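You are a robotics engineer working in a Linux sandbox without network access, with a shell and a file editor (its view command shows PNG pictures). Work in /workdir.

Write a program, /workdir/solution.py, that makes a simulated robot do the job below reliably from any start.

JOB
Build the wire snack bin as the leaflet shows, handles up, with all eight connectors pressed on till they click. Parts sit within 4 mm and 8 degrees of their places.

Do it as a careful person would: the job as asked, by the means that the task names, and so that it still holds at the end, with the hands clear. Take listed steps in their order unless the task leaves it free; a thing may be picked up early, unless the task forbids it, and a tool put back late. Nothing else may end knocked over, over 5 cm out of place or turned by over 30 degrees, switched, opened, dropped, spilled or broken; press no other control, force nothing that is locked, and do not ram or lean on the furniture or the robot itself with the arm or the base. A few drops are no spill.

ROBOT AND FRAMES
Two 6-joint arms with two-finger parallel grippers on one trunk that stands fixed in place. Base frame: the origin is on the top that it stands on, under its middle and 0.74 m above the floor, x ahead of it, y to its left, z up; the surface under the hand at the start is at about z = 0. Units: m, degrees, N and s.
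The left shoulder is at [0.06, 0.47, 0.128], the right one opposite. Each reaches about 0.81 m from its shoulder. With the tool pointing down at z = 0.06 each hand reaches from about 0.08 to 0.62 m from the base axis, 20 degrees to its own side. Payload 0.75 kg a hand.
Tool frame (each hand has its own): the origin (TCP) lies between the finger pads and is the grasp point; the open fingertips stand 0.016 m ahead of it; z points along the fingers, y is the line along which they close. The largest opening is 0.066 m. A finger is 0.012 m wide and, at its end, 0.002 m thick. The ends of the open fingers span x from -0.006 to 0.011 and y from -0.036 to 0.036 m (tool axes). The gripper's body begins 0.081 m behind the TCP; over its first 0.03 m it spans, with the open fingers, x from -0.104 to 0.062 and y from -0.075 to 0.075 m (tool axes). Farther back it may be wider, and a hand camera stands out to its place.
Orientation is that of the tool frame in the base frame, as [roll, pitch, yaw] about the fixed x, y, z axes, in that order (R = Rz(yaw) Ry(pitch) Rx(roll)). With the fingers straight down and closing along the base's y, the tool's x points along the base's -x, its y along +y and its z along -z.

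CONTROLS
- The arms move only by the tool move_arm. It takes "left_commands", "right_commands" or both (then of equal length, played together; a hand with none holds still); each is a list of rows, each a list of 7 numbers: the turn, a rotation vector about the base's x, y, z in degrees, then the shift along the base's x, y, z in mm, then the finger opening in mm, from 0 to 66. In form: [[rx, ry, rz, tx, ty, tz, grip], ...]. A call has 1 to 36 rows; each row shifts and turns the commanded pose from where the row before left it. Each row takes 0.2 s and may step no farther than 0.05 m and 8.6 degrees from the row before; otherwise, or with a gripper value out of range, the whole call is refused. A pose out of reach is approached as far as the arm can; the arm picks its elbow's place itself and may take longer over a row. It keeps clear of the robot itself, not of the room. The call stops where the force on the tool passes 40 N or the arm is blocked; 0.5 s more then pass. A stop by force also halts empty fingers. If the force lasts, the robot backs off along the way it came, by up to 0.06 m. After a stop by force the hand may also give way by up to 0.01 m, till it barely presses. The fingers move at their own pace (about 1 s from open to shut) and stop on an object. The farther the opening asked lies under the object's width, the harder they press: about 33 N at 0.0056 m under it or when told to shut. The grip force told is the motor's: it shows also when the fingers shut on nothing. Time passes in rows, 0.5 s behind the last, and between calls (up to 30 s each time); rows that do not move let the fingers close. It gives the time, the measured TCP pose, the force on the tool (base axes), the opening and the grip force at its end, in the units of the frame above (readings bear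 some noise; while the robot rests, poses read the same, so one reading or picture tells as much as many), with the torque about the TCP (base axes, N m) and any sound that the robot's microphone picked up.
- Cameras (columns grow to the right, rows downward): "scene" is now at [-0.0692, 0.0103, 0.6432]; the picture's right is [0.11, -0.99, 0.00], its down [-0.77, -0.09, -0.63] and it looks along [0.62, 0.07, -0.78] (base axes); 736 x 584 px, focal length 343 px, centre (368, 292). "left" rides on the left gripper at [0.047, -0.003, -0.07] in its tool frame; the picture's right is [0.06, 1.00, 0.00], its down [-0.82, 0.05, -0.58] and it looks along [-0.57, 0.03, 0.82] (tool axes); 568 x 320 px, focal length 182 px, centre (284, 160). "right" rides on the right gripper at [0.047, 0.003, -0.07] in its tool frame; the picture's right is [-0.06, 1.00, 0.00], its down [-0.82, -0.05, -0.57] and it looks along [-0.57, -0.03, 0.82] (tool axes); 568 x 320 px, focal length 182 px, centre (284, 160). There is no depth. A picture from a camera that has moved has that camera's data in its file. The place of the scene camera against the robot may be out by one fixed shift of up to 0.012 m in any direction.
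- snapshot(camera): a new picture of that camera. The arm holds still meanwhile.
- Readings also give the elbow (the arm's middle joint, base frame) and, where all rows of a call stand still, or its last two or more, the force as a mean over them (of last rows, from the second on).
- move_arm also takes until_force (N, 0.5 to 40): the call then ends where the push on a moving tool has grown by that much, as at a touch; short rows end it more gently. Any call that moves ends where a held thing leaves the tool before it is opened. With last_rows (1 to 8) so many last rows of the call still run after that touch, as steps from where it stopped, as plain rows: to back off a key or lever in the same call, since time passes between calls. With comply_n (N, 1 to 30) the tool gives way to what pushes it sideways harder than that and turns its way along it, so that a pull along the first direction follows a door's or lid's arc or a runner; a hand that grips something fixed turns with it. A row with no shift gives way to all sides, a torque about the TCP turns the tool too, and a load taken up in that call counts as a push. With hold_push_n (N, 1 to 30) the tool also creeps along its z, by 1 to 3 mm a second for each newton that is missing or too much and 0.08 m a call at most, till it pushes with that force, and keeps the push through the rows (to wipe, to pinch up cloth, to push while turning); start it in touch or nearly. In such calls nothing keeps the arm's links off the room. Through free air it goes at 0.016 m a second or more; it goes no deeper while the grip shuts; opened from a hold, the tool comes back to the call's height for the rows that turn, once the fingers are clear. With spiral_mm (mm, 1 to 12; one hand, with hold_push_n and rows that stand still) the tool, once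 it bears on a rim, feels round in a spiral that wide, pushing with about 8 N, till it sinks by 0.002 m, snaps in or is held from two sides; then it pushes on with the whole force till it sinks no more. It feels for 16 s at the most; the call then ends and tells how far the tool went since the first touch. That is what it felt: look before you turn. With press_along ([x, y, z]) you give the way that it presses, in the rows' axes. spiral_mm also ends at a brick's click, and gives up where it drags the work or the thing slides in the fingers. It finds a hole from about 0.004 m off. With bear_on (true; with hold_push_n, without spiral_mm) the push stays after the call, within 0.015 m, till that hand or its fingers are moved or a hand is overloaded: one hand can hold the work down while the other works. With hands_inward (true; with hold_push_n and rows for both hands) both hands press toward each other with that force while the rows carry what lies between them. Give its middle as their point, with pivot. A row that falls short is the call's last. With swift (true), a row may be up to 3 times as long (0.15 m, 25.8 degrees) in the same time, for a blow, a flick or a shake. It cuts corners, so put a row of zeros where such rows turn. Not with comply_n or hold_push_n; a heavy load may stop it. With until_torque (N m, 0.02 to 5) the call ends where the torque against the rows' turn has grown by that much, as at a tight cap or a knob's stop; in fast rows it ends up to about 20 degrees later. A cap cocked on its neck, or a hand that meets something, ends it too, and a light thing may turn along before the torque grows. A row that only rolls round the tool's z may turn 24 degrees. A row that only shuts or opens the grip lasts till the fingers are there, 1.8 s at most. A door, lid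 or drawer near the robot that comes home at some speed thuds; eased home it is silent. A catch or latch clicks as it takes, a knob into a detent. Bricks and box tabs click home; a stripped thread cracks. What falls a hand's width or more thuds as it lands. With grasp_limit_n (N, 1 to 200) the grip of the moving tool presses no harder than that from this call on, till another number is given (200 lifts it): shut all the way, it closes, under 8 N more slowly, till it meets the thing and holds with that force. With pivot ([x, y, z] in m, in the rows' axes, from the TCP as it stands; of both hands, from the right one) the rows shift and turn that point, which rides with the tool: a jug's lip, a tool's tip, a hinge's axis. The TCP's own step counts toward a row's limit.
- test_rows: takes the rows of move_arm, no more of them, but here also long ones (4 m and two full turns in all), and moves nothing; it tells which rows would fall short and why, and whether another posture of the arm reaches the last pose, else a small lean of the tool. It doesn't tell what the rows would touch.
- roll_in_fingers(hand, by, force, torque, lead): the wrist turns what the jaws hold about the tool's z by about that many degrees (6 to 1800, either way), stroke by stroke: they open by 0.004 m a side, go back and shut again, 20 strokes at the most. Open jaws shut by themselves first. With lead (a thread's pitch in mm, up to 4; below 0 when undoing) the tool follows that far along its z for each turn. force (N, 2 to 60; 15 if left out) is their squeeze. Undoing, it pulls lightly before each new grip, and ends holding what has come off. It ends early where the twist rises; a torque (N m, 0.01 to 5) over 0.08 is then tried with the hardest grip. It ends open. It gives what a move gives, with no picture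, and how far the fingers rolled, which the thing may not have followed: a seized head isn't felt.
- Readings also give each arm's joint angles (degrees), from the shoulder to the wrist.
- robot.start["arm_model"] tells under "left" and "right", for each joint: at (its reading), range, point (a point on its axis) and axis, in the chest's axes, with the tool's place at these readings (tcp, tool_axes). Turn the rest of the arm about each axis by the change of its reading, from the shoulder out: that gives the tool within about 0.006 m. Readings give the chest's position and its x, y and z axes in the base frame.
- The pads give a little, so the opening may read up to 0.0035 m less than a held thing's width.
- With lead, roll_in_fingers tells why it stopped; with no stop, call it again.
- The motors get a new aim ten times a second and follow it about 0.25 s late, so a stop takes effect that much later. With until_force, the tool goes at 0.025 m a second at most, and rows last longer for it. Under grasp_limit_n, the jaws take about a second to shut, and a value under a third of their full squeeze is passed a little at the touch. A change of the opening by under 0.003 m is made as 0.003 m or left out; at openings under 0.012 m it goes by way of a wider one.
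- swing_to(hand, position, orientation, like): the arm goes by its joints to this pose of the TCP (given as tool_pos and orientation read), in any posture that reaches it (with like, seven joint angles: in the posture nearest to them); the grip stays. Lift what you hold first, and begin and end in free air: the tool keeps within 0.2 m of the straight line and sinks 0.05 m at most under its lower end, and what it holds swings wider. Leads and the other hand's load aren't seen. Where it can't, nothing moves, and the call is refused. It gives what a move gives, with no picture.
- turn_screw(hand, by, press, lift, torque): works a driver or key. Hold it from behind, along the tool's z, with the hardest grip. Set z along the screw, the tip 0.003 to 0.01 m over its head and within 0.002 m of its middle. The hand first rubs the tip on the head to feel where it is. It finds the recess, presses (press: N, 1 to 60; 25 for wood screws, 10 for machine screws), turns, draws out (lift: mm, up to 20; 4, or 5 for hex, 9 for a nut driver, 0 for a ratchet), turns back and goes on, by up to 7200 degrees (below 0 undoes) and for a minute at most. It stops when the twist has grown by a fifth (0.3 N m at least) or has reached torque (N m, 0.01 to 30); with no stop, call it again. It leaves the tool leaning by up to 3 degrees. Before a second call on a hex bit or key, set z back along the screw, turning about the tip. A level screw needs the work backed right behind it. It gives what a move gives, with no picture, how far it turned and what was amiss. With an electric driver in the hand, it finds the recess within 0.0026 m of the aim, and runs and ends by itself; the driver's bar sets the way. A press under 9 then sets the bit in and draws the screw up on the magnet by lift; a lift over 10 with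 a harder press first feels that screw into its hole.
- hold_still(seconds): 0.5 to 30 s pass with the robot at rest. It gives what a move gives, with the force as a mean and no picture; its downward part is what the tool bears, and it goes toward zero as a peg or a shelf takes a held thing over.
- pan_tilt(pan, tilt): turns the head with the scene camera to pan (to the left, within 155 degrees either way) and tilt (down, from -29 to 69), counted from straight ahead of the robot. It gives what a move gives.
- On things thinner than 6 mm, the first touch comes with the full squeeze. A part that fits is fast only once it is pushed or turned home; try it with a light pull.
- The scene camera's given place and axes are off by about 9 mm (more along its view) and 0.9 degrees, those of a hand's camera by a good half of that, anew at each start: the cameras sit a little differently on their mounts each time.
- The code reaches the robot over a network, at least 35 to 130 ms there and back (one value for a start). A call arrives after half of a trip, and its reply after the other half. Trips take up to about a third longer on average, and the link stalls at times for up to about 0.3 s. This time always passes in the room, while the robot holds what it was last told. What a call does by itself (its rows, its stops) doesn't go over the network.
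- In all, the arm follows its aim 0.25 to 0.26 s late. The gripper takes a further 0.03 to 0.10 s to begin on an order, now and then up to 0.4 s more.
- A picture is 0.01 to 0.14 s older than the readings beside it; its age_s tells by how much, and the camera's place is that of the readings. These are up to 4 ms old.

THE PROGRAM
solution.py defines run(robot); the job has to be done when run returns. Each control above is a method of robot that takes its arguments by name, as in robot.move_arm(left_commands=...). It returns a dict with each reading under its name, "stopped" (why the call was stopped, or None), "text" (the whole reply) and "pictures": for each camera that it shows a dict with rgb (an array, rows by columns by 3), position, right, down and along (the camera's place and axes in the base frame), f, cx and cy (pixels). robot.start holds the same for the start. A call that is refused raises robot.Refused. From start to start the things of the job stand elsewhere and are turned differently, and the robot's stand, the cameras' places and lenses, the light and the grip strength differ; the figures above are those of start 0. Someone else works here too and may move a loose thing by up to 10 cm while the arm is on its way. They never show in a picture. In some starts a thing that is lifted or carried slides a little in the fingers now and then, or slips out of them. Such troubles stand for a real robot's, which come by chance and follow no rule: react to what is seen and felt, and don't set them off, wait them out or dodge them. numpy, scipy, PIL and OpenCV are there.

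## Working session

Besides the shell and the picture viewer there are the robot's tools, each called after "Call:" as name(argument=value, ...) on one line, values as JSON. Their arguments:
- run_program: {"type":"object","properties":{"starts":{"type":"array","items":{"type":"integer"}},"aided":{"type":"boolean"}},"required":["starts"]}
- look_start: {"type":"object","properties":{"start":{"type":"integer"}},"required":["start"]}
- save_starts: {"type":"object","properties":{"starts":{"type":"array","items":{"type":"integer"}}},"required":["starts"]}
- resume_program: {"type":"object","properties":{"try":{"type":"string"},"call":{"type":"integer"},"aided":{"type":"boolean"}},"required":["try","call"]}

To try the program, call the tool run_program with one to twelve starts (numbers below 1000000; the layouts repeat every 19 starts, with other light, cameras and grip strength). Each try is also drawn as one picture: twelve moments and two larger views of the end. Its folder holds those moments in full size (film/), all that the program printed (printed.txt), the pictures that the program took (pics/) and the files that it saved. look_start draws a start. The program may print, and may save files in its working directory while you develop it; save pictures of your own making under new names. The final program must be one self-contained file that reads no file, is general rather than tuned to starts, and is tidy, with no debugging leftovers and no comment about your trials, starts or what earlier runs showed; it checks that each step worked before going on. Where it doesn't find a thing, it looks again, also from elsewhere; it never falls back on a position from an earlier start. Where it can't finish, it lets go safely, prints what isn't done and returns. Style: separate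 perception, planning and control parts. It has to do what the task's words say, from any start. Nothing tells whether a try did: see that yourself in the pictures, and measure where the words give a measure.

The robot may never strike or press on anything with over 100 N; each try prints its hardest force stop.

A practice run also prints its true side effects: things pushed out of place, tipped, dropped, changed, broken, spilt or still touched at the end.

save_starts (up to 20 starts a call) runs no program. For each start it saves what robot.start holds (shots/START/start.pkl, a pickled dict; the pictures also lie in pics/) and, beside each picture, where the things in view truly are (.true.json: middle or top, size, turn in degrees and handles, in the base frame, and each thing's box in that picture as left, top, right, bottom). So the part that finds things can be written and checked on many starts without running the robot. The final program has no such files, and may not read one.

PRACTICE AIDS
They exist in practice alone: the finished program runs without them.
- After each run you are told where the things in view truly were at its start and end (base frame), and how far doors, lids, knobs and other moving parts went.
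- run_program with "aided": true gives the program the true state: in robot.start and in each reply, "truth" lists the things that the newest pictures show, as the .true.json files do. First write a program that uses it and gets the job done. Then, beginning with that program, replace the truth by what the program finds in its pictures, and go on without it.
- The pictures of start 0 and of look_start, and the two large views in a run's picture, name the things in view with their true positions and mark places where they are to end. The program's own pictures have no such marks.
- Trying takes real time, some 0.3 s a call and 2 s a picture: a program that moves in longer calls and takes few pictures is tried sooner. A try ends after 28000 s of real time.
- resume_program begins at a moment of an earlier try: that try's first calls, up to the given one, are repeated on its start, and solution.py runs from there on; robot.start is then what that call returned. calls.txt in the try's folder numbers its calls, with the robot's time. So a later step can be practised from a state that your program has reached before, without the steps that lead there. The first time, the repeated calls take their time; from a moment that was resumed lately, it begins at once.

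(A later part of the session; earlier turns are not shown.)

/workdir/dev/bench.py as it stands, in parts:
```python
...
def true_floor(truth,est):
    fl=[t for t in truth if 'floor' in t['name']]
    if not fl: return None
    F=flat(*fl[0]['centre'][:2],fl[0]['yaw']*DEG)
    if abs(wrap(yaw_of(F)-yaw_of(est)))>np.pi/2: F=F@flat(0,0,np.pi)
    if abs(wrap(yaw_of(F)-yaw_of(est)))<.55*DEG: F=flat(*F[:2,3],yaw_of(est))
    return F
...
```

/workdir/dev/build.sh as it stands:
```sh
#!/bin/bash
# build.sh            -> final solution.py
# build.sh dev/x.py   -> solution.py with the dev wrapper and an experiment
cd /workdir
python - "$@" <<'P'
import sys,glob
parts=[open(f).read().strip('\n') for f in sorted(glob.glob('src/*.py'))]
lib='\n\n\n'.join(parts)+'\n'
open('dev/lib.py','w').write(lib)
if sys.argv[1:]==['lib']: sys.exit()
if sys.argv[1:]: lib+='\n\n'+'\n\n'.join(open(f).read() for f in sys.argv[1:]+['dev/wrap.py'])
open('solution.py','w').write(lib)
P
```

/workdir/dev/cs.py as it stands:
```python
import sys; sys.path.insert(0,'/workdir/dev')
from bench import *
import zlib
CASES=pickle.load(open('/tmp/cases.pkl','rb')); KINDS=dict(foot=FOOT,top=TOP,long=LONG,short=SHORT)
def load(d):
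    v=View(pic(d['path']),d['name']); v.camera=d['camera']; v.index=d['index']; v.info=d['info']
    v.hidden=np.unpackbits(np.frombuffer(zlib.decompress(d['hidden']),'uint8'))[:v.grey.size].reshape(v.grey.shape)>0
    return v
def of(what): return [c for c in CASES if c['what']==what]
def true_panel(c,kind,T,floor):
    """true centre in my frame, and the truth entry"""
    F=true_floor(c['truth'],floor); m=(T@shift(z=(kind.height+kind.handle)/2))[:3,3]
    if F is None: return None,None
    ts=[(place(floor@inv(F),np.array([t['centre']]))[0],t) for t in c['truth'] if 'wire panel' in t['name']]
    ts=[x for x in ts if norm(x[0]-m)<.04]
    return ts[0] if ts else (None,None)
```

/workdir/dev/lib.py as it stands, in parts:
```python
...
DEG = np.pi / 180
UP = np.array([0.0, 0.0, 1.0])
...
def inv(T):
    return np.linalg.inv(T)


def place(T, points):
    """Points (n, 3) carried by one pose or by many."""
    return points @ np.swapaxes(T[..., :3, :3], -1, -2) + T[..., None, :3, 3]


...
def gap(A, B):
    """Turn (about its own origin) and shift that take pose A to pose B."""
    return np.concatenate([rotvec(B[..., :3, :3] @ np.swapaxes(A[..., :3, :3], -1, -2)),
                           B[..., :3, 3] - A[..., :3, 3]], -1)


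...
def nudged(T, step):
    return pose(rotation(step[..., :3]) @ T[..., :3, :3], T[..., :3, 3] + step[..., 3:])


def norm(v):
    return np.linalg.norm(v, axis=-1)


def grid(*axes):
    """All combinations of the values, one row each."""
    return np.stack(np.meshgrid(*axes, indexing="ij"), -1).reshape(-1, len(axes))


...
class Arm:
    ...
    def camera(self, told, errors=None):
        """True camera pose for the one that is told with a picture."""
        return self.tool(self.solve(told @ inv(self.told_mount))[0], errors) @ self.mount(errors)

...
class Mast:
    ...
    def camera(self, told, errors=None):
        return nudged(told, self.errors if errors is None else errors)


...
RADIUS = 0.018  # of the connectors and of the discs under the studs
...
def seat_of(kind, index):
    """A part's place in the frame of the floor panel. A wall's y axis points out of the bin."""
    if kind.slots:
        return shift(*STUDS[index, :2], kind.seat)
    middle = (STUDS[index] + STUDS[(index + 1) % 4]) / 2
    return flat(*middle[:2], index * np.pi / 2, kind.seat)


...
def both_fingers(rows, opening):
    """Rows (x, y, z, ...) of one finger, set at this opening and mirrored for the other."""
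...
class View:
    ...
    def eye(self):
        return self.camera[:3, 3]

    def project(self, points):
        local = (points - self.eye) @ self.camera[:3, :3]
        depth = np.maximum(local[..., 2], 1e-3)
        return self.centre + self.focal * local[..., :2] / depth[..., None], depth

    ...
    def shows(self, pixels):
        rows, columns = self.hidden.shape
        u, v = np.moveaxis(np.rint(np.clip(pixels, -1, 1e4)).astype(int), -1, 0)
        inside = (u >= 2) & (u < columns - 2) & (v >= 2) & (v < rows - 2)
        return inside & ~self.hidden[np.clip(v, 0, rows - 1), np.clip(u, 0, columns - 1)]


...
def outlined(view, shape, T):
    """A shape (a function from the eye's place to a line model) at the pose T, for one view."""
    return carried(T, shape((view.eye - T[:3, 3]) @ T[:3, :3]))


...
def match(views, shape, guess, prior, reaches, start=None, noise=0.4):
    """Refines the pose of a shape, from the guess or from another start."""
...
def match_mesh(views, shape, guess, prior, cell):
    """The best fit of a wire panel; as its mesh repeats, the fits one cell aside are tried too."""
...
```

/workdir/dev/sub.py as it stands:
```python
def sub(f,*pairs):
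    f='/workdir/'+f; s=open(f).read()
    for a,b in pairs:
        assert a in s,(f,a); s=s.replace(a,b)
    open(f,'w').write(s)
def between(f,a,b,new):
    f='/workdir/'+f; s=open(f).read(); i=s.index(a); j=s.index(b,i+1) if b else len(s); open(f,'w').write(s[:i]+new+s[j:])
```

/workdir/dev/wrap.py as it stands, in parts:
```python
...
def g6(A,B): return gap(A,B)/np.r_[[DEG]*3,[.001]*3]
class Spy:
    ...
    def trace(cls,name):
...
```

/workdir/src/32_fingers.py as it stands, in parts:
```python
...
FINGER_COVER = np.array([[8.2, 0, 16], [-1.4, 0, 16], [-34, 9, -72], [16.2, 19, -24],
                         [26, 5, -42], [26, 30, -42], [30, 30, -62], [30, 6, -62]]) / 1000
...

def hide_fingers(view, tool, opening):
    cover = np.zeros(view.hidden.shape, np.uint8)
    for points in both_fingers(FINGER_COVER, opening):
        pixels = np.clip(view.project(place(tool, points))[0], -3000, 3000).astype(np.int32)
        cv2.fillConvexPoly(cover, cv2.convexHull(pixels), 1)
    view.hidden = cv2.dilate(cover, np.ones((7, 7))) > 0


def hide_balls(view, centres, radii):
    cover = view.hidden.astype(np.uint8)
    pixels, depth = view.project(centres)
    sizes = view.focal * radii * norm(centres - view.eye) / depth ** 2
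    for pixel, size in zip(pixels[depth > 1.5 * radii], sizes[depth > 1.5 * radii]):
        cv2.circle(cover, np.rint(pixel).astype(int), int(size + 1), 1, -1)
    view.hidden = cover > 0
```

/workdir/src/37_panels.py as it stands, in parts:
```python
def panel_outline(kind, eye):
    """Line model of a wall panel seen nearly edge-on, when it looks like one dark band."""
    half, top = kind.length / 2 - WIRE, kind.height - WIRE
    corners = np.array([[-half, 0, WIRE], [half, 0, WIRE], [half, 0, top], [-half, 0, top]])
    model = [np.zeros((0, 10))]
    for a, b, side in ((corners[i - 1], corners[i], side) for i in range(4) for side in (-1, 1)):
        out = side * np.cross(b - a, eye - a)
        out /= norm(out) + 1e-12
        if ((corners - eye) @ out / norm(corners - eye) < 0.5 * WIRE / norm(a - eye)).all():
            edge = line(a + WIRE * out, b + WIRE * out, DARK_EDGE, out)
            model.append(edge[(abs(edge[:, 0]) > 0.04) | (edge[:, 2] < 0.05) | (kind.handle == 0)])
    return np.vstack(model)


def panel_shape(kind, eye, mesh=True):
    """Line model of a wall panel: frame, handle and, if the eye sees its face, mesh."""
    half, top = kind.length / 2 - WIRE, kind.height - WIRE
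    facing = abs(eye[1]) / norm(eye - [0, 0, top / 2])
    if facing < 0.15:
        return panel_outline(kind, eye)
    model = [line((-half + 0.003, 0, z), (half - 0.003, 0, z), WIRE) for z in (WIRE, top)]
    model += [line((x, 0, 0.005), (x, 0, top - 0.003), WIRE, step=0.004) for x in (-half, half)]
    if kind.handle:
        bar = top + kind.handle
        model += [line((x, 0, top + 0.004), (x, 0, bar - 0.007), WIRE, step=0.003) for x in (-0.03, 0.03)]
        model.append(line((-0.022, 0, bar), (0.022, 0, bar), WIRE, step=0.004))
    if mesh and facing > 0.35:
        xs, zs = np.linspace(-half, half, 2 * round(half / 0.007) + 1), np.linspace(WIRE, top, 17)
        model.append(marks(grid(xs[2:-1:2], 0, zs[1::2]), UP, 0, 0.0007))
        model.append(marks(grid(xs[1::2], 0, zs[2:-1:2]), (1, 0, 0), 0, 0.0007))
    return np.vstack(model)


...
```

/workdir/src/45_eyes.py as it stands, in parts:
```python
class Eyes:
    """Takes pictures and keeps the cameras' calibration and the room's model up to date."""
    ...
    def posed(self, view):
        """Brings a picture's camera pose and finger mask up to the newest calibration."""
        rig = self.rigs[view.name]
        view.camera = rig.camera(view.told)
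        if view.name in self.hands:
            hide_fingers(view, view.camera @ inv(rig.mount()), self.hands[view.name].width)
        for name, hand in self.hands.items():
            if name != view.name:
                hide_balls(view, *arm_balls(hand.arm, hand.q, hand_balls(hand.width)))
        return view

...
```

```bash
cd /workdir && cat >> src/32_fingers.py <<'P'


def hide_part(view, kind, T):
    """Masks a connector, or a panel that is seen at such a slant that its mesh is opaque."""
    if kind.slots:
        return hide_balls(view, place(T, [kind.height / 2 * UP]), np.array([RADIUS + 0.004]))
    if facing(kind, place(inv(T), [view.eye])[0]) < 0.25:
        points = place(T, grid(np.linspace(-0.5, 0.5, 40) * kind.length, [-0.003, 0.003],
                               np.linspace(0, kind.height, 20)))
        hide_hull(view, points[view.project(points)[1] > 0.01])
P
python - <<'P'
import sys; sys.path.insert(0,'/workdir/dev')
from sub import *
between('src/32_fingers.py','def hide_fingers','def hide_balls','''def hide_hull(view, points):
    if len(points):
        cover = np.zeros(view.hidden.shape, np.uint8)
        pixels = np.clip(view.project(points)[0], -3000, 3000).astype(np.int32)
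        cv2.fillConvexPoly(cover, cv2.convexHull(pixels), 1)
        view.hidden = view.hidden | (cv2.dilate(cover, np.ones((7, 7))) > 0)


def hide_fingers(view, tool, opening):
    for points in both_fingers(FINGER_COVER, opening):
        hide_hull(view, place(tool, points))


''')
sub('src/45_eyes.py',("        view.camera = rig.camera(view.told)\n","        view.camera, view.hidden = rig.camera(view.told), np.zeros_like(view.hidden)\n"))
sub('src/37_panels.py',('''    facing = abs(eye[1]) / norm(eye - [0, 0, top / 2])
    if facing < 0.15:''','''    if facing(kind, eye) < 0.15:'''),("if mesh and facing > 0.35:","if mesh and facing(kind, eye) > 0.35:"),
('def panel_outline(','''def facing(kind, eye):
    """How squarely a wall panel is seen from these places in its frame: 1 face-on, 0 edge-on."""
    return abs(eye[..., 1]) / norm(eye - kind.height / 2 * UP)


def panel_outline('''))
sub('src/32_fingers.py',("place(T, [kind.height / 2 * UP])","place(T, kind.height / 2 * UP[None])"),("place(inv(T), [view.eye])[0]","place(inv(T), view.eye[None])[0]"))
P
dev/build.sh lib; cat > dev/t_floor.py <<'P'
from cs import *
rng=np.random.default_rng(1); t0=time.time(); R=[]
cell=np.array([[.0144,0,0],[0,.0146,0]]); prior=Eyes.FINE
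for i,c in enumerate(of('sight_floor')):
    if not c['built'] and not c['cur'] or c['n']>(640 if c['run']!='011_start0' else 300): continue
    v=load(c['V'][0]); d=v.info; F=true_floor(c['truth'],d['floor'])
    if F is None or norm(gap(F,d['floor'])[3:])>.012: continue
    feet=[k for n,k in c['built'] if n=='foot']
    for n,k in c['built']:
        if n!='foot': hide_part(v,KINDS[n],d['floor']@seat_of(KINDS[n],k))
    for s,l in d['load'].items():
        if l: hide_part(v,KINDS[l[0].split()[0]],d['tool'][s]@l[1])
    shape=partial(floor_shape,feet=feet)
    guess=nudged(d['floor'],np.r_[0,0,rng.normal()*1.2*DEG,rng.normal(size=2)*.004,0])
    if v.shows(v.project(outlined(v,shape,guess)[:,:3])[0]).sum()<10: print(i,'nothing'); continue
    f=match_mesh([v],shape,guess,prior,cell); o=match([v],partial(floor_shape,feet=feet,mesh=False),guess,prior,(1.5,),f.pose)
    neg=match_mesh([v],shape,nudged(d['floor'],np.r_[0,0,9*DEG,.05,.035,0]),prior,cell); no=match([v],partial(floor_shape,feet=feet,mesh=False),neg.pose,prior,(1.5,),neg.pose)
    e=g6(F,f.pose)[2:5]; R.append((i,c['run'][4:],c['n'],v.name,len(c['built']),c['cur'],'True' in c['txt'],e,g6(d['floor'],f.pose)[2:5],f.share,f.count,f.rival,o.share,o.count,neg.share,no.share))
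pickle.dump(R,open('/tmp/R.pkl','wb'))
for r in R:
    if not r[6] or norm(r[8])>2 or r[14]>.6: print(*r[:7],r[7].round(1),r[8].round(1),'sh %.2f n %d riv %.2f out %.2f %d neg %.2f %.2f'%r[9:])
print(time.time()-t0,len(R))
P
cd dev; python t_floor.py 2>&1 | cut -c1-170
```

```text
376 nothing
20 start1 148 left 0 ('foot', 0) False [-1.1  4.2 -5.2] [ 0.  -0.4  0.3] sh 0.57 n 73 riv 0.62 out 0.44 36 neg 0.13 0.14
26 start1 376 left 0 ('top', 0) False [ 0.2 -1.8  0.4] [ 0.2 -5.3  4.8] sh 0.38 n 11 riv 0.53 out 0.31 9 neg 0.33 0.38
29 start1 433 left 0 ('top', 2) False [-0.3  3.7 -4.2] [-0.3  0.1  0.1] sh 0.53 n 165 riv 0.80 out 0.39 57 neg 0.23 0.14
46 start0 51 left 0 ('foot', 1) False [ 0.   2.7 -3.2] [0.  0.1 0.4] sh 0.69 n 68 riv 0.32 out 0.70 48 neg 0.14 0.24
48 start0 74 left 1 None False [-0.2  3.  -2.8] [-0.2  0.4  0.8] sh 0.75 n 89 riv 0.46 out 0.67 45 neg 0.33 0.25
49 start0 87 left 1 None True [-0.   2.8 -3.7] [-0.  0. -0.] sh 0.96 n 399 riv 0.68 out 0.90 138 neg 0.68 0.41
51 start0 123 left 2 ('foot', 2) False [ 0.1  2.6 -3. ] [ 0.1 -0.2  0.6] sh 0.77 n 47 riv 0.41 out 0.76 34 neg 0.00 0.00
53 start0 151 left 2 None True [-0.   2.6 -3.3] [-0.   0.1  0. ] sh 0.95 n 401 riv 0.69 out 0.88 139 neg 0.66 0.35
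54 start0 162 left 2 ('foot', 2) False [ 0.1  2.6 -3.1] [0.1 0.1 0.3] sh 0.69 n 43 riv 0.37 out 0.63 29 neg 0.00 0.00
56 start0 190 left 2 None True [-0.   2.7 -3.6] [-0.   0.1 -0.1] sh 0.93 n 391 riv 0.71 out 0.82 128 neg 0.66 0.37
57 start0 200 left 2 ('foot', 2) False [ 0.1  2.6 -3.3] [ 0.1 -0.   0.2] sh 0.75 n 45 riv 0.46 out 0.74 34 neg 0.00 0.00
59 start0 226 left 2 None True [-0.   2.7 -3.5] [-0.   0.1 -0. ] sh 0.96 n 400 riv 0.69 out 0.92 144 neg 0.67 0.36
60 start0 236 left 2 ('foot', 2) False [ 0.   2.4 -3.2] [ 0.  -0.2  0.3] sh 0.76 n 45 riv 0.46 out 0.77 33 neg 0.00 0.00
62 start0 262 left 2 None True [ 0.   2.6 -3.3] [ 0.  -0.   0.1] sh 0.94 n 397 riv 0.72 out 0.88 138 neg 0.67 0.39
63 start0 272 left 2 ('foot', 2) False [ 0.1  2.5 -2.9] [ 0.1 -0.   0.6] sh 0.61 n 36 riv 0.52 out 0.71 32 neg 0.00 0.00
65 start0 299 left 2 None True [-0.   2.7 -3.8] [-0.   0.1 -0.3] sh 0.94 n 395 riv 0.70 out 0.89 139 neg 0.67 0.37
93 start2 51 left 0 ('foot', 1) False [0.1 3.7 1.7] [ 0.1  0.1 -0.1] sh 0.65 n 64 riv 0.44 out 0.54 32 neg 0.17 0.18
94 start2 53 right 0 ('foot', 1) True [0.  3.9 2.1] [0.  0.3 0.2] sh 0.97 n 466 riv 0.63 out 0.96 204 neg 0.61 0.29
99 start2 154 left 3 ('foot', 0) False [0.7 3.1 0.7] [-0.   0.1  0.2] sh 0.54 n 36 riv 0.45 out 0.50 24 neg 0.06 0.02
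102 start2 203 left 4 ('long', 0) False [0.8 2.6 0.6] [ 0.  -0.3  0.1] sh 0.89 n 154 riv 0.89 out 0.61 27 neg 0.71 0.09
104 start2 231 left 4 ('long', 0) False [0.9 2.8 1. ] [-0.  -0.1  0.5] sh 0.90 n 155 riv 0.82 out 0.75 33 neg 0.70 0.11
105 start2 241 right 4 ('long', 0) True [0.9 3.1 1.5] [ 0.  -0.   0.1] sh 0.95 n 384 riv 0.81 out 0.91 121 neg 0.66 0.23
106 start2 241 left 4 ('long', 0) False [1.  2.8 1. ] [ 0.1 -0.3 -0.3] sh 0.91 n 152 riv 0.81 out 0.86 37 neg 0.71 0.09
107 start2 257 right 4 ('long', 0) True [-0.   2.3  1.2] [-0.  -0.   0.2] sh 0.95 n 383 riv 0.73 out 0.92 122 neg 0.65 0.15
108 start2 257 left 4 ('long', 0) False [-0.   3.   1.2] [-0.   0.6  0.2] sh 0.92 n 141 riv 0.80 out 0.85 35 neg 0.75 0.30
110 start2 261 left 4 ('long', 0) False [-0.   2.6  1.5] [-0.   0.   0.7] sh 0.83 n 89 riv 0.82 out 0.69 24 neg 0.55 0.08
112 start2 265 left 4 ('long', 0) False [-0.1  2.7  1.1] [-0.1  0.1  0.4] sh 0.87 n 123 riv 0.79 out 0.80 32 neg 0.66 0.24
113 start2 294 right 4 ('long', 0) True [0.  2.8 0.4] [0. 0. 0.] sh 0.95 n 379 riv 0.82 out 0.92 120 neg 0.61 0.19
114 start2 294 left 4 ('long', 0) False [0.  2.9 0.6] [0.  0.1 0.3] sh 0.94 n 120 riv 0.83 out 0.95 37 neg 0.75 0.32
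115 start2 298 right 4 ('long', 0) True [-0.   2.8  1.7] [-0.  -0.1  0.7] sh 0.96 n 386 riv 0.79 out 0.92 122 neg 0.67 0.23
116 start2 298 left 4 ('long', 0) False [0.  2.7 0.9] [ 0.  -0.1 -0.2] sh 0.91 n 148 riv 0.81 out 0.84 36 neg 0.74 0.31
118 start2 342 left 5 ('long', 2) False [0.1 3.3 1. ] [ 0.1 -0.2 -0. ] sh 0.90 n 65 riv 0.60 out 0.91 31 neg 0.41 0.18
120 start2 384 left 6 ('short', 1) False [0.1 2.7 0.3] [ 0.1  0.8 -0.6] sh 0.93 n 165 riv 0.83 out 0.81 42 neg 0.26 0.12
121 start2 430 right 7 ('short', 3) False [0.  2.2 1. ] [0.  0.3 0.1] sh 0.65 n 206 riv 0.76 out 0.87 97 neg 0.41 0.35
122 start2 430 left 7 ('short', 3) False [0.  1.6 0.7] [ 0.  -0.3 -0.2] sh 0.91 n 169 riv 0.86 out 0.81 44 neg 0.53 0.13
124 start2 475 left 7 None True [0.  2.3 1. ] [ 0. -0.  0.] sh 0.97 n 312 riv 0.86 out 0.92 55 neg 0.63 0.17
125 start2 502 right 7 ('short', 3) False [0.1 2.  1.3] [ 0.1 -0.4  0.2] sh 0.66 n 207 riv 0.78 out 0.87 97 neg 0.46 0.39
126 start2 502 left 7 ('short', 3) False [0.  1.8 0.7] [ 0.  -0.6 -0.3] sh 0.91 n 170 riv 0.87 out 0.85 47 neg 0.61 0.45
128 start2 542 left 7 None False [0.  2.4 1.2] [0.  0.1 0.1] sh 0.97 n 317 riv 0.87 out 0.92 55 neg 0.61 0.12
129 start2 544 left 7 None False [0.  1.9 1.4] [ 0.  -0.5  0.3] sh 0.91 n 146 riv 0.76 out 0.84 51 neg 0.56 0.18
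131 start2 573 right 7 ('short', 3) False [-0.1  2.7  1.5] [-0.1  0.4  0.4] sh 0.73 n 230 riv 0.76 out 0.84 95 neg 0.56 0.47
132 start2 573 left 7 ('short', 3) False [0.1 2.2 0.8] [ 0.1 -0.  -0.3] sh 0.86 n 152 riv 0.88 out 0.63 34 neg 0.61 0.35
134 start2 617 left 7 None False [0.  2.1 1.2] [ 0.  -0.1  0.1] sh 0.97 n 310 riv 0.89 out 0.93 56 neg 0.67 0.13
188 start4 144 left 3 ('foot', 3) False [ 0.3 -1.8 -4.2] [ 0.9 -1.4 -1.4] sh 0.95 n 21 riv 0.12 out 1.00 22 neg 0.02 0.00
189 start4 146 right 3 ('foot', 3) True [-0.6 -0.3 -2.7] [-0.   0.1  0.1] sh 0.91 n 373 riv 0.74 out 0.89 134 neg 0.68 0.43
190 start4 197 right 4 ('long', 0) True [-0.7 -0.3 -3.4] [ 0. -0. -0.] sh 0.94 n 374 riv 0.77 out 0.94 122 neg 0.66 0.39
191 start4 197 left 4 ('long', 0) False [-0.5 -0.7 -3.6] [ 0.2 -0.4 -0.2] sh 0.88 n 99 riv 0.77 out 0.88 36 neg 0.49 0.06
193 start4 201 left 4 ('long', 0) False [-0.6 -0.7 -3.2] [ 0.1 -0.1 -0.1] sh 0.88 n 93 riv 0.80 out 0.89 31 neg 0.46 0.00
195 start4 243 left 5 ('long', 2) False [-0.6 -0.4 -3.2] [ 0.  -0.3 -0.5] sh 0.97 n 38 riv 0.48 out 0.92 24 neg 0.31 0.29
197 start4 288 left 6 ('short', 1) True [-0.7 -0.3 -3. ] [-0. -0. -0.] sh 0.90 n 247 riv 0.92 out 0.75 55 neg 0.65 0.29
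199 start4 292 left 6 ('short', 1) True [-0.6 -0.3 -2.9] [ 0.   0.1 -0.1] sh 0.92 n 217 riv 0.87 out 0.82 46 neg 0.65 0.29
201 start4 307 left 6 ('short', 1) False [-0.6 -0.4 -3.1] [ 0.  -0.2 -0. ] sh 0.93 n 225 riv 0.86 out 0.82 49 neg 0.65 0.29
202 start4 335 right 6 ('short', 1) False [-0.8 -0.3 -3.4] [-0.1  0.2 -0.9] sh 0.74 n 260 riv 0.76 out 0.69 78 neg 0.51 0.28
203 start4 335 left 6 ('short', 1) False [-0.7 -0.4 -3.1] [-0.   0.1 -0.5] sh 0.91 n 236 riv 0.97 out 0.82 51 neg 0.65 0.28
208 start4 345 left 6 ('short', 1) False [-0.6 -0.5 -2.9] [ 0.1 -0.1 -0.1] sh 0.92 n 234 riv 0.97 out 0.84 51 neg 0.65 0.28
209 start4 365 scene 7 None False [-0.9 -0.8 -3. ] [-0.2 -0.4 -0.2] sh 0.74 n 238 riv 0.92 out 0.81 64 neg 0.62 0.52
210 start4 378 left 7 None False [-0.7 -0.5 -3. ] [ 0.  -0.1 -0.2] sh 0.96 n 282 riv 0.79 out 0.96 66 neg 0.66 0.30
211 start4 380 left 7 None False [-0.8 -0.3 -3.2] [-0.1  0.1 -0.4] sh 0.68 n 290 riv 0.80 out 0.76 117 neg 0.44 0.30
213 start4 384 scene 7 None False [-0.9 -0.3 -2.9] [-0.2  0.1  0.2] sh 0.74 n 237 riv 0.89 out 0.80 63 neg 0.59 0.46
214 start4 397 left 7 None False [-0.7 -0.7 -2.8] [ 0.  -0.3  0.4] sh 0.96 n 285 riv 0.83 out 0.93 65 neg 0.67 0.33
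215 start4 399 left 7 None False [-0.8 -0.2 -3.1] [-0.1  0.2  0.1] sh 0.67 n 284 riv 0.84 out 0.74 113 neg 0.44 0.28
217 start4 403 scene 7 None False [-0.9 -0.3 -3. ] [-0.2  0.1  0.3] sh 0.74 n 237 riv 0.93 out 0.78 62 neg 0.53 0.44
218 start4 416 left 7 None False [-0.7 -0.6 -3. ] [ 0.  -0.2  0.3] sh 0.97 n 288 riv 0.80 out 0.93 65 neg 0.67 0.32
219 start4 418 left 7 None False [-0.7 -0.2 -3.3] [-0.   0.2  0. ] sh 0.67 n 285 riv 0.80 out 0.73 111 neg 0.42 0.28
220 start4 420 left 7 None False [-0.6 -0.4 -3.4] [ 0.1 -0.  -0.1] sh 0.65 n 251 riv 0.79 out 0.84 111 neg 0.42 0.30
222 start4 424 scene 7 None False [-0.9 -0.2 -2.9] [-0.2  0.2  0.3] sh 0.75 n 240 riv 0.89 out 0.81 64 neg 0.61 0.48
223 start4 437 left 7 None False [-0.7 -0.5 -2.8] [ 0.  -0.1  0.4] sh 0.96 n 284 riv 0.82 out 0.96 67 neg 0.66 0.31
224 start4 439 left 7 None False [-0.8 -0.3 -3.1] [-0.1  0.1  0.2] sh 0.68 n 287 riv 0.78 out 0.76 117 neg 0.43 0.07
225 start4 441 left 7 None False [-0.5 -0.2 -3.4] [ 0.2  0.2 -0.2] sh 0.68 n 260 riv 0.75 out 0.85 108 neg 0.35 0.04
226 start4 443 left 7 None True [-0.8 -0.4 -3. ] [-0.1  0.   0.2] sh 0.81 n 343 riv 0.78 out 0.82 124 neg 0.60 0.30
227 start4 445 scene 7 None False [-1.  -0.2 -2.9] [-0.3  0.3  0.3] sh 0.74 n 239 riv 0.93 out 0.80 63 neg 0.61 0.46
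228 start4 458 left 7 None False [-0.7 -0.7 -2.9] [ 0.  -0.2  0.3] sh 0.96 n 286 riv 0.83 out 0.94 66 neg 0.68 0.30
229 start4 460 left 7 None False [-0.7 -0.4 -3. ] [-0.   0.   0.2] sh 0.67 n 283 riv 0.76 out 0.78 119 neg 0.41 0.29
230 start4 462 left 7 None False [-0.6 -0.1 -3.3] [ 0.1  0.3 -0.1] sh 0.65 n 248 riv 0.74 out 0.84 109 neg 0.36 0.04
231 start4 464 left 7 None True [-0.7 -0.4 -3. ] [0.  0.  0.1] sh 0.83 n 350 riv 0.79 out 0.79 118 neg 0.62 0.35
232 start4 466 scene 7 None False [-0.9 -0.2 -2.9] [-0.2  0.3  0.3] sh 0.73 n 234 riv 0.93 out 0.80 63 neg 0.59 0.48
233 start4 479 left 7 None False [-0.6 -0.6 -2.8] [ 0.1 -0.2  0.3] sh 0.96 n 283 riv 0.80 out 0.90 64 neg 0.64 0.31
235 start4 483 scene 7 None False [-0.9 -0.7 -3. ] [-0.2 -0.4  0.2] sh 0.74 n 236 riv 0.91 out 0.78 62 neg 0.61 0.51
236 start4 496 left 7 None False [-0.7 -0.6 -2.9] [ 0.  -0.2  0.3] sh 0.96 n 283 riv 0.81 out 0.93 65 neg 0.59 0.25
237 start4 498 left 7 None False [-0.7 -0.3 -3.2] [-0.   0.1 -0. ] sh 0.65 n 276 riv 0.76 out 0.78 119 neg 0.42 0.31
238 start4 500 left 7 None False [-0.8 -0.7 -3.5] [-0.1 -0.4 -0.4] sh 0.64 n 239 riv 0.76 out 0.60 75 neg 0.40 0.08
239 start4 502 left 7 None True [-0.7 -0.2 -3.3] [ 0.   0.1 -0.2] sh 0.84 n 356 riv 0.76 out 0.79 119 neg 0.66 0.40
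240 start4 504 scene 7 None False [-1.  -0.  -2.9] [-0.3  0.3  0.3] sh 0.73 n 235 riv 0.94 out 0.78 62 neg 0.54 0.45
241 start4 517 left 7 None False [-0.7 -0.5 -3. ] [ 0.  -0.2  0.2] sh 0.94 n 285 riv 0.86 out 0.97 69 neg 0.66 0.32
243 start4 521 scene 7 None False [-0.9 -0.3 -3. ] [-0.2 -0.1  0.2] sh 0.73 n 235 riv 0.92 out 0.81 64 neg 0.60 0.49
244 start4 534 left 7 None False [-0.7 -0.5 -3. ] [ 0.  -0.2  0.2] sh 0.94 n 278 riv 0.81 out 0.86 60 neg 0.67 0.33
245 start4 536 left 7 None False [-0.7 -0.  -3.3] [-0.   0.2 -0.1] sh 0.65 n 278 riv 0.82 out 0.69 105 neg 0.45 0.28
246 start4 538 left 7 None False [-0.7 -0.5 -3.3] [ 0.  -0.3 -0.1] sh 0.62 n 233 riv 0.80 out 0.75 95 neg 0.40 0.08
265 start10 83 left 1 None True [0.  0.5 2. ] [0.  0.2 0.1] sh 0.86 n 145 riv 0.80 out 0.80 47 neg 0.67 0.36
269 start10 178 left 3 ('foot', 1) False [ 0.2 -0.3  1.4] [ 0.2 -0.6 -1. ] sh 0.92 n 22 riv 0.06 out 0.75 18 neg 0.06 0.06
271 start10 231 right 4 ('long', 2) True [ 0.6 -0.5  2.7] [ 0. -0. -0.] sh 0.98 n 398 riv 0.75 out 0.97 132 neg 0.68 0.45
272 start10 231 left 4 ('long', 2) False [ 0.6 -0.7  2.5] [-0.  -0.2 -0.1] sh 0.94 n 208 riv 0.84 out 0.87 45 neg 0.77 0.49
274 start10 275 left 5 ('long', 0) False [ 0.  -0.6  2.1] [ 0.  -0.1 -0.2] sh 0.87 n 111 riv 0.77 out 0.75 30 neg 0.48 0.22
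275 start10 294 scene 5 None False [-0.   0.1  2.5] [-0.   0.6  0.1] sh 0.78 n 303 riv 0.76 out 0.90 107 neg 0.65 0.50
276 start10 313 left 5 None False [ 0.2 -0.6  2.7] [ 0.2 -0.1  0.4] sh 0.70 n 251 riv 0.85 out 0.59 55 neg 0.24 0.04
277 start10 315 left 5 None False [0.  0.3 1.2] [ 0.   0.7 -1.2] sh 0.56 n 227 riv 0.80 out 0.53 76 neg 0.36 0.13
278 start10 317 left 5 None False [ 0.2 -1.   2.5] [ 0.2 -0.5  0.2] sh 0.56 n 234 riv 0.79 out 0.50 73 neg 0.41 0.22
279 start10 319 left 5 None False [-0.  -0.1  1.9] [-0.   0.4 -0.5] sh 0.67 n 239 riv 0.83 out 0.67 73 neg 0.14 0.10
280 start10 321 left 5 None False [-0.  -0.9  2.4] [-0.  -0.5 -0. ] sh 0.55 n 236 riv 0.78 out 0.60 92 neg 0.41 0.20
281 start10 323 scene 5 None False [-0.   0.2  2.5] [-0.   0.6  0.1] sh 0.77 n 297 riv 0.80 out 0.89 106 neg 0.66 0.48
282 start10 342 left 5 None False [ 0.2 -0.4  2.6] [0.2 0.  0.3] sh 0.69 n 247 riv 0.82 out 0.62 58 neg 0.26 0.07
283 start10 344 left 5 None False [ 0.2 -0.3  1.7] [ 0.2  0.2 -0.7] sh 0.56 n 226 riv 0.85 out 0.54 76 neg 0.35 0.08
284 start10 346 left 5 None False [ 0.2 -0.7  2.7] [ 0.2 -0.3  0.3] sh 0.53 n 222 riv 0.78 out 0.51 74 neg 0.40 0.13
285 start10 348 left 5 None False [ 0.  -0.1  2. ] [ 0.   0.3 -0.4] sh 0.63 n 223 riv 0.87 out 0.66 73 neg 0.40 0.10
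286 start10 350 left 5 None False [ 0.1 -0.8  2.3] [ 0.1 -0.4 -0.1] sh 0.54 n 231 riv 0.82 out 0.60 93 neg 0.42 0.29
287 start10 352 scene 5 None False [-0.  -0.2  2.4] [-0.   0.3  0. ] sh 0.78 n 302 riv 0.76 out 0.87 104 neg 0.66 0.52
288 start10 371 left 5 None False [ 0.2 -0.4  2.7] [0.2 0.1 0.3] sh 0.66 n 238 riv 0.90 out 0.61 58 neg 0.25 0.08
289 start10 373 left 5 None False [0.1 0.3 1. ] [ 0.1  0.8 -1.4] sh 0.58 n 233 riv 0.84 out 0.55 77 neg 0.43 0.39
290 start10 375 left 5 None False [ 0.2 -1.1  3.1] [ 0.2 -0.6  0.7] sh 0.57 n 236 riv 0.78 out 0.59 86 neg 0.37 0.10
292 start10 379 scene 5 None False [-0.  -0.4  2.3] [-0.  -0.4  0.3] sh 0.80 n 307 riv 0.76 out 0.90 107 neg 0.67 0.48
293 start10 398 left 5 None False [ 0.1 -0.6  2.7] [ 0.1 -0.5  0.7] sh 0.69 n 248 riv 0.82 out 0.54 51 neg 0.25 0.05
294 start10 400 left 5 None False [ 0.2 -0.   1.5] [ 0.2  0.  -0.6] sh 0.54 n 221 riv 0.89 out 0.50 71 neg 0.35 0.11
295 start10 402 left 5 None False [ 0.4 -0.9  2.6] [ 0.4 -0.8  0.5] sh 0.56 n 239 riv 0.86 out 0.64 97 neg 0.40 0.15
297 start10 406 scene 5 None False [-0.  -0.2  2.3] [-0.  -0.2  0.3] sh 0.80 n 307 riv 0.75 out 0.92 109 neg 0.67 0.49
298 start10 425 left 5 None False [ 0.2 -0.4  2.5] [ 0.2 -0.4  0.5] sh 0.68 n 244 riv 0.90 out 0.57 54 neg 0.24 0.05
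299 start10 427 left 5 None False [0.3 0.2 0.8] [ 0.3  0.2 -1.1] sh 0.56 n 227 riv 0.83 out 0.51 72 neg 0.42 0.28
300 start10 429 left 5 None False [ 0.2 -0.7  2.4] [ 0.2 -0.7  0.4] sh 0.57 n 239 riv 0.74 out 0.64 92 neg 0.40 0.15
301 start10 431 left 5 None False [-0.1  0.1  1.8] [-0.1  0.1 -0.2] sh 0.70 n 253 riv 0.77 out 0.70 78 neg 0.42 0.13
302 start10 433 left 5 None False [-0.1 -0.9  2.3] [-0.1 -0.9  0.3] sh 0.52 n 221 riv 0.78 out 0.53 82 neg 0.19 0.09
303 start10 435 scene 5 None False [-0.   0.2  2.4] [-0.   0.2  0.4] sh 0.79 n 305 riv 0.75 out 0.88 105 neg 0.64 0.46
304 start10 454 left 5 None False [ 0.2 -0.6  2.4] [ 0.2 -0.6  0.4] sh 0.69 n 246 riv 0.87 out 0.60 56 neg 0.25 0.07
305 start10 456 left 5 None False [ 0.1 -0.   1.1] [ 0.1  0.  -0.9] sh 0.59 n 240 riv 0.78 out 0.51 72 neg 0.41 0.30
306 start10 458 left 5 None False [ 0.2 -0.8  2.4] [ 0.2 -0.8  0.4] sh 0.61 n 257 riv 0.80 out 0.66 98 neg 0.42 0.26
307 start10 460 left 5 None False [ 0.  -0.1  1.9] [ 0.  -0.1 -0.1] sh 0.66 n 238 riv 0.84 out 0.65 71 neg 0.42 0.06
308 start10 462 left 5 None False [-0.  -0.9  2.7] [-0.  -0.9  0.7] sh 0.55 n 235 riv 0.75 out 0.55 84 neg 0.23 0.12
309 start10 464 scene 5 None False [-0.   0.1  2.3] [-0.   0.1  0.4] sh 0.78 n 300 riv 0.78 out 0.90 107 neg 0.67 0.49
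310 start10 483 left 5 None False [ 0.2 -0.5  2.7] [ 0.2 -0.5  0.8] sh 0.71 n 250 riv 0.83 out 0.60 56 neg 0.23 0.04
311 start10 485 left 5 None False [0.1 0.5 0.9] [ 0.1  0.5 -1.1] sh 0.56 n 227 riv 0.80 out 0.57 81 neg 0.22 0.07
312 start10 487 left 5 None False [ 0.1 -0.8  2.5] [ 0.1 -0.8  0.5] sh 0.61 n 258 riv 0.75 out 0.54 80 neg 0.42 0.26
313 start10 489 left 5 None False [-0.   0.1  2. ] [-0.   0.1  0. ] sh 0.64 n 228 riv 0.84 out 0.67 73 neg 0.49 0.37
314 start10 491 left 5 None False [ 0.  -0.8  2.2] [ 0.  -0.8  0.2] sh 0.52 n 220 riv 0.80 out 0.58 90 neg 0.22 0.11
315 start10 493 scene 5 None False [-0.  -0.   2.4] [-0.  -0.   0.4] sh 0.81 n 312 riv 0.73 out 0.92 109 neg 0.66 0.49
316 start10 512 left 5 None False [ 0.2 -0.5  2.5] [ 0.2 -0.4  0.5] sh 0.65 n 234 riv 0.88 out 0.64 60 neg 0.25 0.05
317 start10 514 left 5 None False [0.1 0.1 1.2] [ 0.1  0.1 -0.8] sh 0.57 n 231 riv 0.81 out 0.47 66 neg 0.37 0.10
318 start10 516 left 5 None False [ 0.1 -0.8  2. ] [ 0.1 -0.7  0. ] sh 0.58 n 242 riv 0.81 out 0.66 95 neg 0.39 0.18
319 start10 518 left 5 None False [-0.  -0.1  1.7] [-0.  -0.1 -0.3] sh 0.70 n 253 riv 0.83 out 0.70 77 neg 0.55 0.39
320 start10 520 left 5 None False [ 0.  -1.   2.5] [ 0.  -1.   0.5] sh 0.56 n 240 riv 0.83 out 0.55 85 neg 0.21 0.07
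321 start10 522 scene 5 None False [ 0.  -0.2  2.4] [ 0.  -0.2  0.4] sh 0.78 n 298 riv 0.77 out 0.89 106 neg 0.67 0.50
322 start10 541 left 5 None False [ 0.2 -0.5  2.5] [ 0.2 -0.5  0.5] sh 0.69 n 244 riv 0.84 out 0.59 56 neg 0.26 0.05
323 start10 543 left 5 None False [ 0.3 -0.   1.4] [ 0.3  0.  -0.6] sh 0.54 n 219 riv 0.75 out 0.58 80 neg 0.35 0.12
324 start10 545 left 5 None False [ 0.1 -0.9  2.4] [ 0.1 -0.9  0.4] sh 0.59 n 249 riv 0.77 out 0.65 96 neg 0.43 0.31
325 start10 547 left 5 None False [ 0.  -0.1  1.9] [ 0.  -0.1 -0.1] sh 0.69 n 246 riv 0.83 out 0.65 71 neg 0.54 0.37
326 start10 549 left 5 None False [-0.  -0.6  2.5] [-0.  -0.6  0.5] sh 0.55 n 234 riv 0.81 out 0.58 89 neg 0.38 0.18
342 start15 71 left 1 None False [-0.  -2.2  0.6] [-0.  -0.2 -1. ] sh 0.90 n 165 riv 0.85 out 0.78 35 neg 0.61 0.04
344 start15 86 left 1 None False [ 0.  -2.4  1.6] [ 0.   0.1 -0.4] sh 0.69 n 98 riv 0.61 out 0.53 37 neg 0.26 0.11
345 start15 99 left 1 None True [ 0.  -2.9  1.3] [ 0. -0.  0.] sh 0.95 n 438 riv 0.64 out 0.90 170 neg 0.61 0.31
348 start15 178 left 3 ('foot', 3) False [-0.7 -2.2  2.9] [-0.7  0.7  1.4] sh 0.61 n 43 riv 0.57 out 0.56 28 neg 0.10 0.05
350 start15 228 right 4 ('long', 0) True [ 0.  -3.2  1.3] [0.  0.1 0.1] sh 0.95 n 381 riv 0.77 out 0.94 124 neg 0.65 0.39
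351 start15 228 left 4 ('long', 0) True [-0.1 -3.5  1.3] [-0.1 -0.2  0.1] sh 0.94 n 190 riv 0.80 out 0.92 46 neg 0.69 0.41
353 start15 244 left 4 ('long', 0) False [ 0.5 -3.6  1.6] [-0.  -0.1  0.1] sh 0.93 n 191 riv 0.80 out 0.80 40 neg 0.70 0.46
354 start15 248 right 4 ('long', 0) True [ 0.6 -3.4  1.3] [ 0.   0.1 -0. ] sh 0.94 n 389 riv 0.75 out 0.90 127 neg 0.66 0.38
355 start15 248 left 4 ('long', 0) False [ 0.5 -3.4  1.6] [-0.   0.1  0.3] sh 0.91 n 170 riv 0.77 out 0.87 41 neg 0.60 0.22
356 start15 278 right 4 ('long', 0) True [ 0.  -3.4  0.7] [ 0.  -0.  -0.1] sh 0.97 n 365 riv 0.74 out 0.94 113 neg 0.65 0.39
357 start15 278 left 4 ('long', 0) False [-0.1 -3.6  1.4] [-0.1 -0.3  0.6] sh 0.93 n 169 riv 0.77 out 0.85 39 neg 0.66 0.07
358 start15 302 right 4 ('long', 0) True [ 0.  -3.4  1. ] [0. 0. 0.] sh 0.95 n 365 riv 0.76 out 0.93 115 neg 0.66 0.39
359 start15 302 left 4 ('long', 0) False [-0.  -3.4  1.4] [-0.   0.   0.4] sh 0.92 n 163 riv 0.79 out 0.76 35 neg 0.64 0.30
363 start15 371 left 5 ('long', 2) True [ 0.1 -3.   1.7] [ 0.1  0.  -0.1] sh 0.93 n 159 riv 0.77 out 0.87 47 neg 0.65 0.30
365 start15 395 left 5 ('long', 2) False [ 0.1 -2.9  1.7] [0.1 0.1 0.4] sh 0.94 n 166 riv 0.76 out 0.89 47 neg 0.66 0.37
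369 start15 467 left 6 ('short', 1) True [ 0.  -3.4  1.6] [ 0.  -0.  -0.2] sh 0.90 n 222 riv 0.94 out 0.75 55 neg 0.66 0.35
372 start15 545 right 8 ('top', 0) False [ 0.2 -3.6  1.3] [ 0.2 -0.5 -0.1] sh 0.77 n 119 riv 0.96 out 0.76 45 neg 0.47 0.46
373 start15 545 left 8 ('top', 0) False [ 0.1  0.3 -0. ] [ 0.1  3.4 -1.4] sh 0.85 n 29 riv 0.16 out 0.79 26 neg 0.03 0.03
375 start15 559 right 8 ('top', 0) False [ 0.2 -3.7  0.7] [ 0.2 -0.5 -1. ] sh 0.88 n 100 riv 0.88 out 0.82 40 neg 0.45 0.43
379 start15 592 left 9 ('top', 1) False [ 0.1 -2.5  0.6] [0.1 0.6 0.1] sh 0.57 n 67 riv 0.56 out 0.60 32 neg 0.09 0.10
380 start15 623 right 10 ('top', 2) False [ 0.1 -3.4  1.4] [ 0.1 -0.3  0.9] sh 0.60 n 156 riv 0.71 out 0.60 62 neg 0.46 0.36
381 start15 623 left 10 ('top', 2) False [-0.  -2.6  0.6] [-0.   0.4  0.1] sh 0.50 n 14 riv 0.85 out 0.33 6 neg 0.00 0.00
36.78384780883789 252
```

```bash
cd /workdir && python - <<'P'
import re
for run in '011_start0','011_start2','011_start4','011_start10','011_start15','010_start1':
    L=open(f'runs/{run}/trace.txt').read().split('\n'); kind=None; out=None
    for i,l in enumerate(L):
        m=re.match(r'\d+ fit_\w+ (\w+)',l)
        if m: kind=m[1]
        if re.match(r'\d+ sink',l): F=[]; H=[]; mark=None
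        m=re.match(r'\s+\d+ \[(.*)\] F \[(.*)\]',l)
        if m: g=list(map(float,m[1].split())); f=list(map(float,m[2].split())); F.append(f); H.append(g)
        if re.match(r'\d+ press',l): mark=len(F)
        if 'heard: snap' in l and mark and kind in('foot','top'):
            free=F[2]; print(run[4:],kind,'h0 %.1f'%H[mark-1][5],'Fz',[round(f[2]-free[2]) for f in F[mark-1:]],'h',[round(g[5],1) for g in H[mark:]],'lat',[round(((f[0]-free[0])**2+(f[1]-free[1])**2)**.5) for f in F[mark:]][-2:],'yaw',round(H[mark-1][2],1)); mark=None
P
sed -n '/^107 bring_in/,/^132 next/p' runs/011_start15/trace.txt | cut -c1-150
```

```text
start0 foot h0 5.8 Fz [8, -1, 4, 10, 15, 19] h [6.7, 5.7, 5.2, 4.3, 3.9] lat [6, 5] yaw 0.7
start0 foot h0 5.5 Fz [11, 10, 12, 15, 18] h [5.4, 5.2, 4.6, 3.9] lat [3, 5] yaw 0.1
start2 foot h0 6.8 Fz [7, 1, 7, 12, 20] h [6.6, 6.0, 5.0, 4.0] lat [14, 17] yaw 0.1
start2 foot h0 5.6 Fz [10, 11, 17, 18, 22, 23, 23] h [5.2, 4.9, 4.1, 3.9, 1.1, 1.0] lat [5, 4] yaw 0.2
start2 foot h0 6.0 Fz [8, 14, 18, 15] h [4.8, 3.7, 2.3] lat [2, 8] yaw -0.3
start2 foot h0 5.9 Fz [9, 13, 14, 16, 19, 23, 24, 29] h [5.2, 4.9, 4.3, 2.2, 1.8, 0.3, 0.2] lat [1, 2] yaw 0.1
start4 foot h0 5.7 Fz [8, 12, 14, 17, 25, 21, 26, 31] h [4.6, 4.4, 3.8, 1.1, 1.2, 0.6, 0.4] lat [15, 14] yaw -0.3
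start4 foot h0 4.6 Fz [11, 12] h [4.4] lat [6] yaw 0.1
start4 foot h0 4.6 Fz [11, 8, 14, 15] h [4.5, 4.0, 3.6] lat [3, 4] yaw 0.3
start4 foot h0 4.9 Fz [9, 13, 17, 25, 25, 20] h [3.7, 3.2, 2.9, 2.8, 2.6] lat [22, 10] yaw 1.2
start10 foot h0 5.9 Fz [8, 12, 16] h [5.1, 3.8] lat [5, 3] yaw 0.3
start10 foot h0 -9.1 Fz [-2, 8, 17] h [-9.3, -10.1] lat [9, 12] yaw -1.7
start10 foot h0 4.1 Fz [15, 14, 17] h [3.7, 3.6] lat [10, 10] yaw -0.2
start10 foot h0 5.0 Fz [7, 9, 13, 20, 21, 23, 26, 31, 30] h [4.4, 3.3, 2.0, 1.6, 1.1, 0.1, -0.7, -2.9] lat [5, 3] yaw 0.5
start15 foot h0 5.3 Fz [7, 8, 12, 15, 20] h [4.8, 3.7, 2.0, 0.5] lat [1, 4] yaw 0.2
start15 foot h0 6.0 Fz [9, 11, 16, 16, 19, 22, 27, 28, 29, 31, 29] h [5.3, 4.5, 4.2, 2.9, 2.6, 0.7, -1.3, -3.4, -6.3, -9.8] lat [6, 8] yaw 0.2
start15 foot h0 4.7 Fz [9, 14, 15, 15, 14, 23, 19, 29, 28, 25] h [4.0, 4.1, 3.7, 1.3, -0.2, -0.4, -0.8, -4.7, -7.3] lat [6, 6] yaw -0.1
start15 foot h0 5.5 Fz [8, 16, 16] h [3.4, 3.0] lat [3, 12] yaw -0.2
start15 top h0 3.0 Fz [4, 14, 17, 20] h [0.9, 0.7, 0.6] lat [13, 15] yaw 0.7
start15 top h0 1.8 Fz [4, 10, 17] h [1.3, 0.8] lat [1, 1] yaw 0.2
start1 foot h0 5.2 Fz [12, 14, 14, 14, 14] h [4.5, 4.5, 4.0, 2.0] lat [4, 9] yaw -0.3
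start1 foot h0 5.3 Fz [10, 13, 14, 16, 17] h [4.4, 4.4, 4.4, 3.7] lat [5, 3] yaw -0.1
start1 foot h0 6.1 Fz [8, 9, 14, 17] h [5.2, 4.0, 3.8] lat [4, 5] yaw 0.0
start1 foot h0 5.5 Fz [10, 16, 11, 14] h [3.9, 4.0, 2.0] lat [3, 6] yaw 0.3
start1 top h0 1.5 Fz [8, 11, 12] h [-0.3, -1.1] lat [1, 1] yaw -0.3
107 bring_in 0 wall 268 cpu 20
107 line_up 0 wall 268 cpu 20
   109 sight_floor left#28 True [-0.03 -0.05  0.07] cost 36 n 3
   109 sight_held_connector left#28 False [0. 0. 0. 0. 0. 0.]
109 sink left wall 275 cpu 20
      110 [-0.23 -0.14 -0.09 -1.11  0.6  19.98] F [0.7 0.4 0.7] w 35.0
      111 [ 0.03  0.21  0.01 -1.86  0.6  15.74] F [-0.5  0.1  1.2] w 35.0
      112 [ 0.25  0.48 -0.04 -2.18  0.93 11.92] F [-2.3  1.7  0.4] w 35.0
      113 [ 0.21  0.15  0.08 -0.76  0.38 11.  ] F [-2.1  1.2  0.8] w 35.0
      114 [-0.19 -0.78 -0.18  2.66 -2.22 10.75] F [-0.2 -0.4  1.6] w 35.0
      115 [ 0.24 -0.61 -0.05  1.53 -1.6   9.72] F [-0.2  0.1 -0.1] w 35.0
      116 [ 0.37 -0.31  0.31  0.3  -0.66  8.4 ] F [ 2.1 -0.5  2.4] w 35.0
      117 [ 0.37 -0.29  0.31  0.22 -0.63  8.28] F [-0.8 -1.2  3.8] w 35.0
      118 [ 0.36 -0.28  0.28  0.29 -0.97  7.43] F [-1.2  1.4  6.5] w 35.0
      119 [ 0.26 -0.43  0.2   0.32 -0.93  5.99] F [-2.9  1.   9.5] w 35.0
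119 press left wall 294 cpu 20
      120 [ 0.33 -0.43  0.01  0.26 -0.86  5.32] F [-0.7 -0.3 11.7] w 35.0
      121 [ 0.11 -0.36 -0.38  0.14 -0.69  4.48] F [ 4.  -3.  15.9] w 35.0
      122 [-0.06 -0.28 -0.01  0.02 -0.66  4.24] F [ 7.  -4.1 16.9] w 35.0
      123 [ 0.01  0.15  0.09 -1.49 -0.43  2.91] F [ 7.  -6.2 19.2] w 35.0
      124 [ 0.22  0.1   1.05 -1.95 -0.06  2.57] F [ 7.8 -6.5 22.4] w 35.0
      125 [ 0.03  0.82 -0.8  -3.77  0.03  0.71] F [ 9.  -6.6 27.5] w 35.0
      126 [ 0.04  0.55 -0.66 -3.94  0.13 -1.31] F [ 4.5 -5.5 28.8] w 35.0
      127 [ 0.28  0.24  3.14 -4.54  0.1  -3.44] F [ 1.1 -4.8 29. ] w 35.0
      128 [ 0.28  1.18 -2.02 -5.08  1.09 -6.29] F [-0.6 -4.1 31.6] w 35.3
      129 [ 0.58  0.05  4.56 -4.48  0.22 -9.76] F [-1.6 -6.3 29.8] w 34.7
   ! 130 heard: snap | stopped in row 3 (left hand): the force on the tool passed its limit at 45 N (the readings are from after the stop); the comman
      130 [ -0.26   0.66  -0.15  -2.91   0.32 -12.99] F [-2.2  0.9  1. ] w 34.4
130 let_go left wall 316 cpu 20
   BIN [-0.3  2.9 -2.3] f[-111 75 25 y2 t2] f[110 75 24 y0 t0]
132 next_seat wall 318 cpu 20
```

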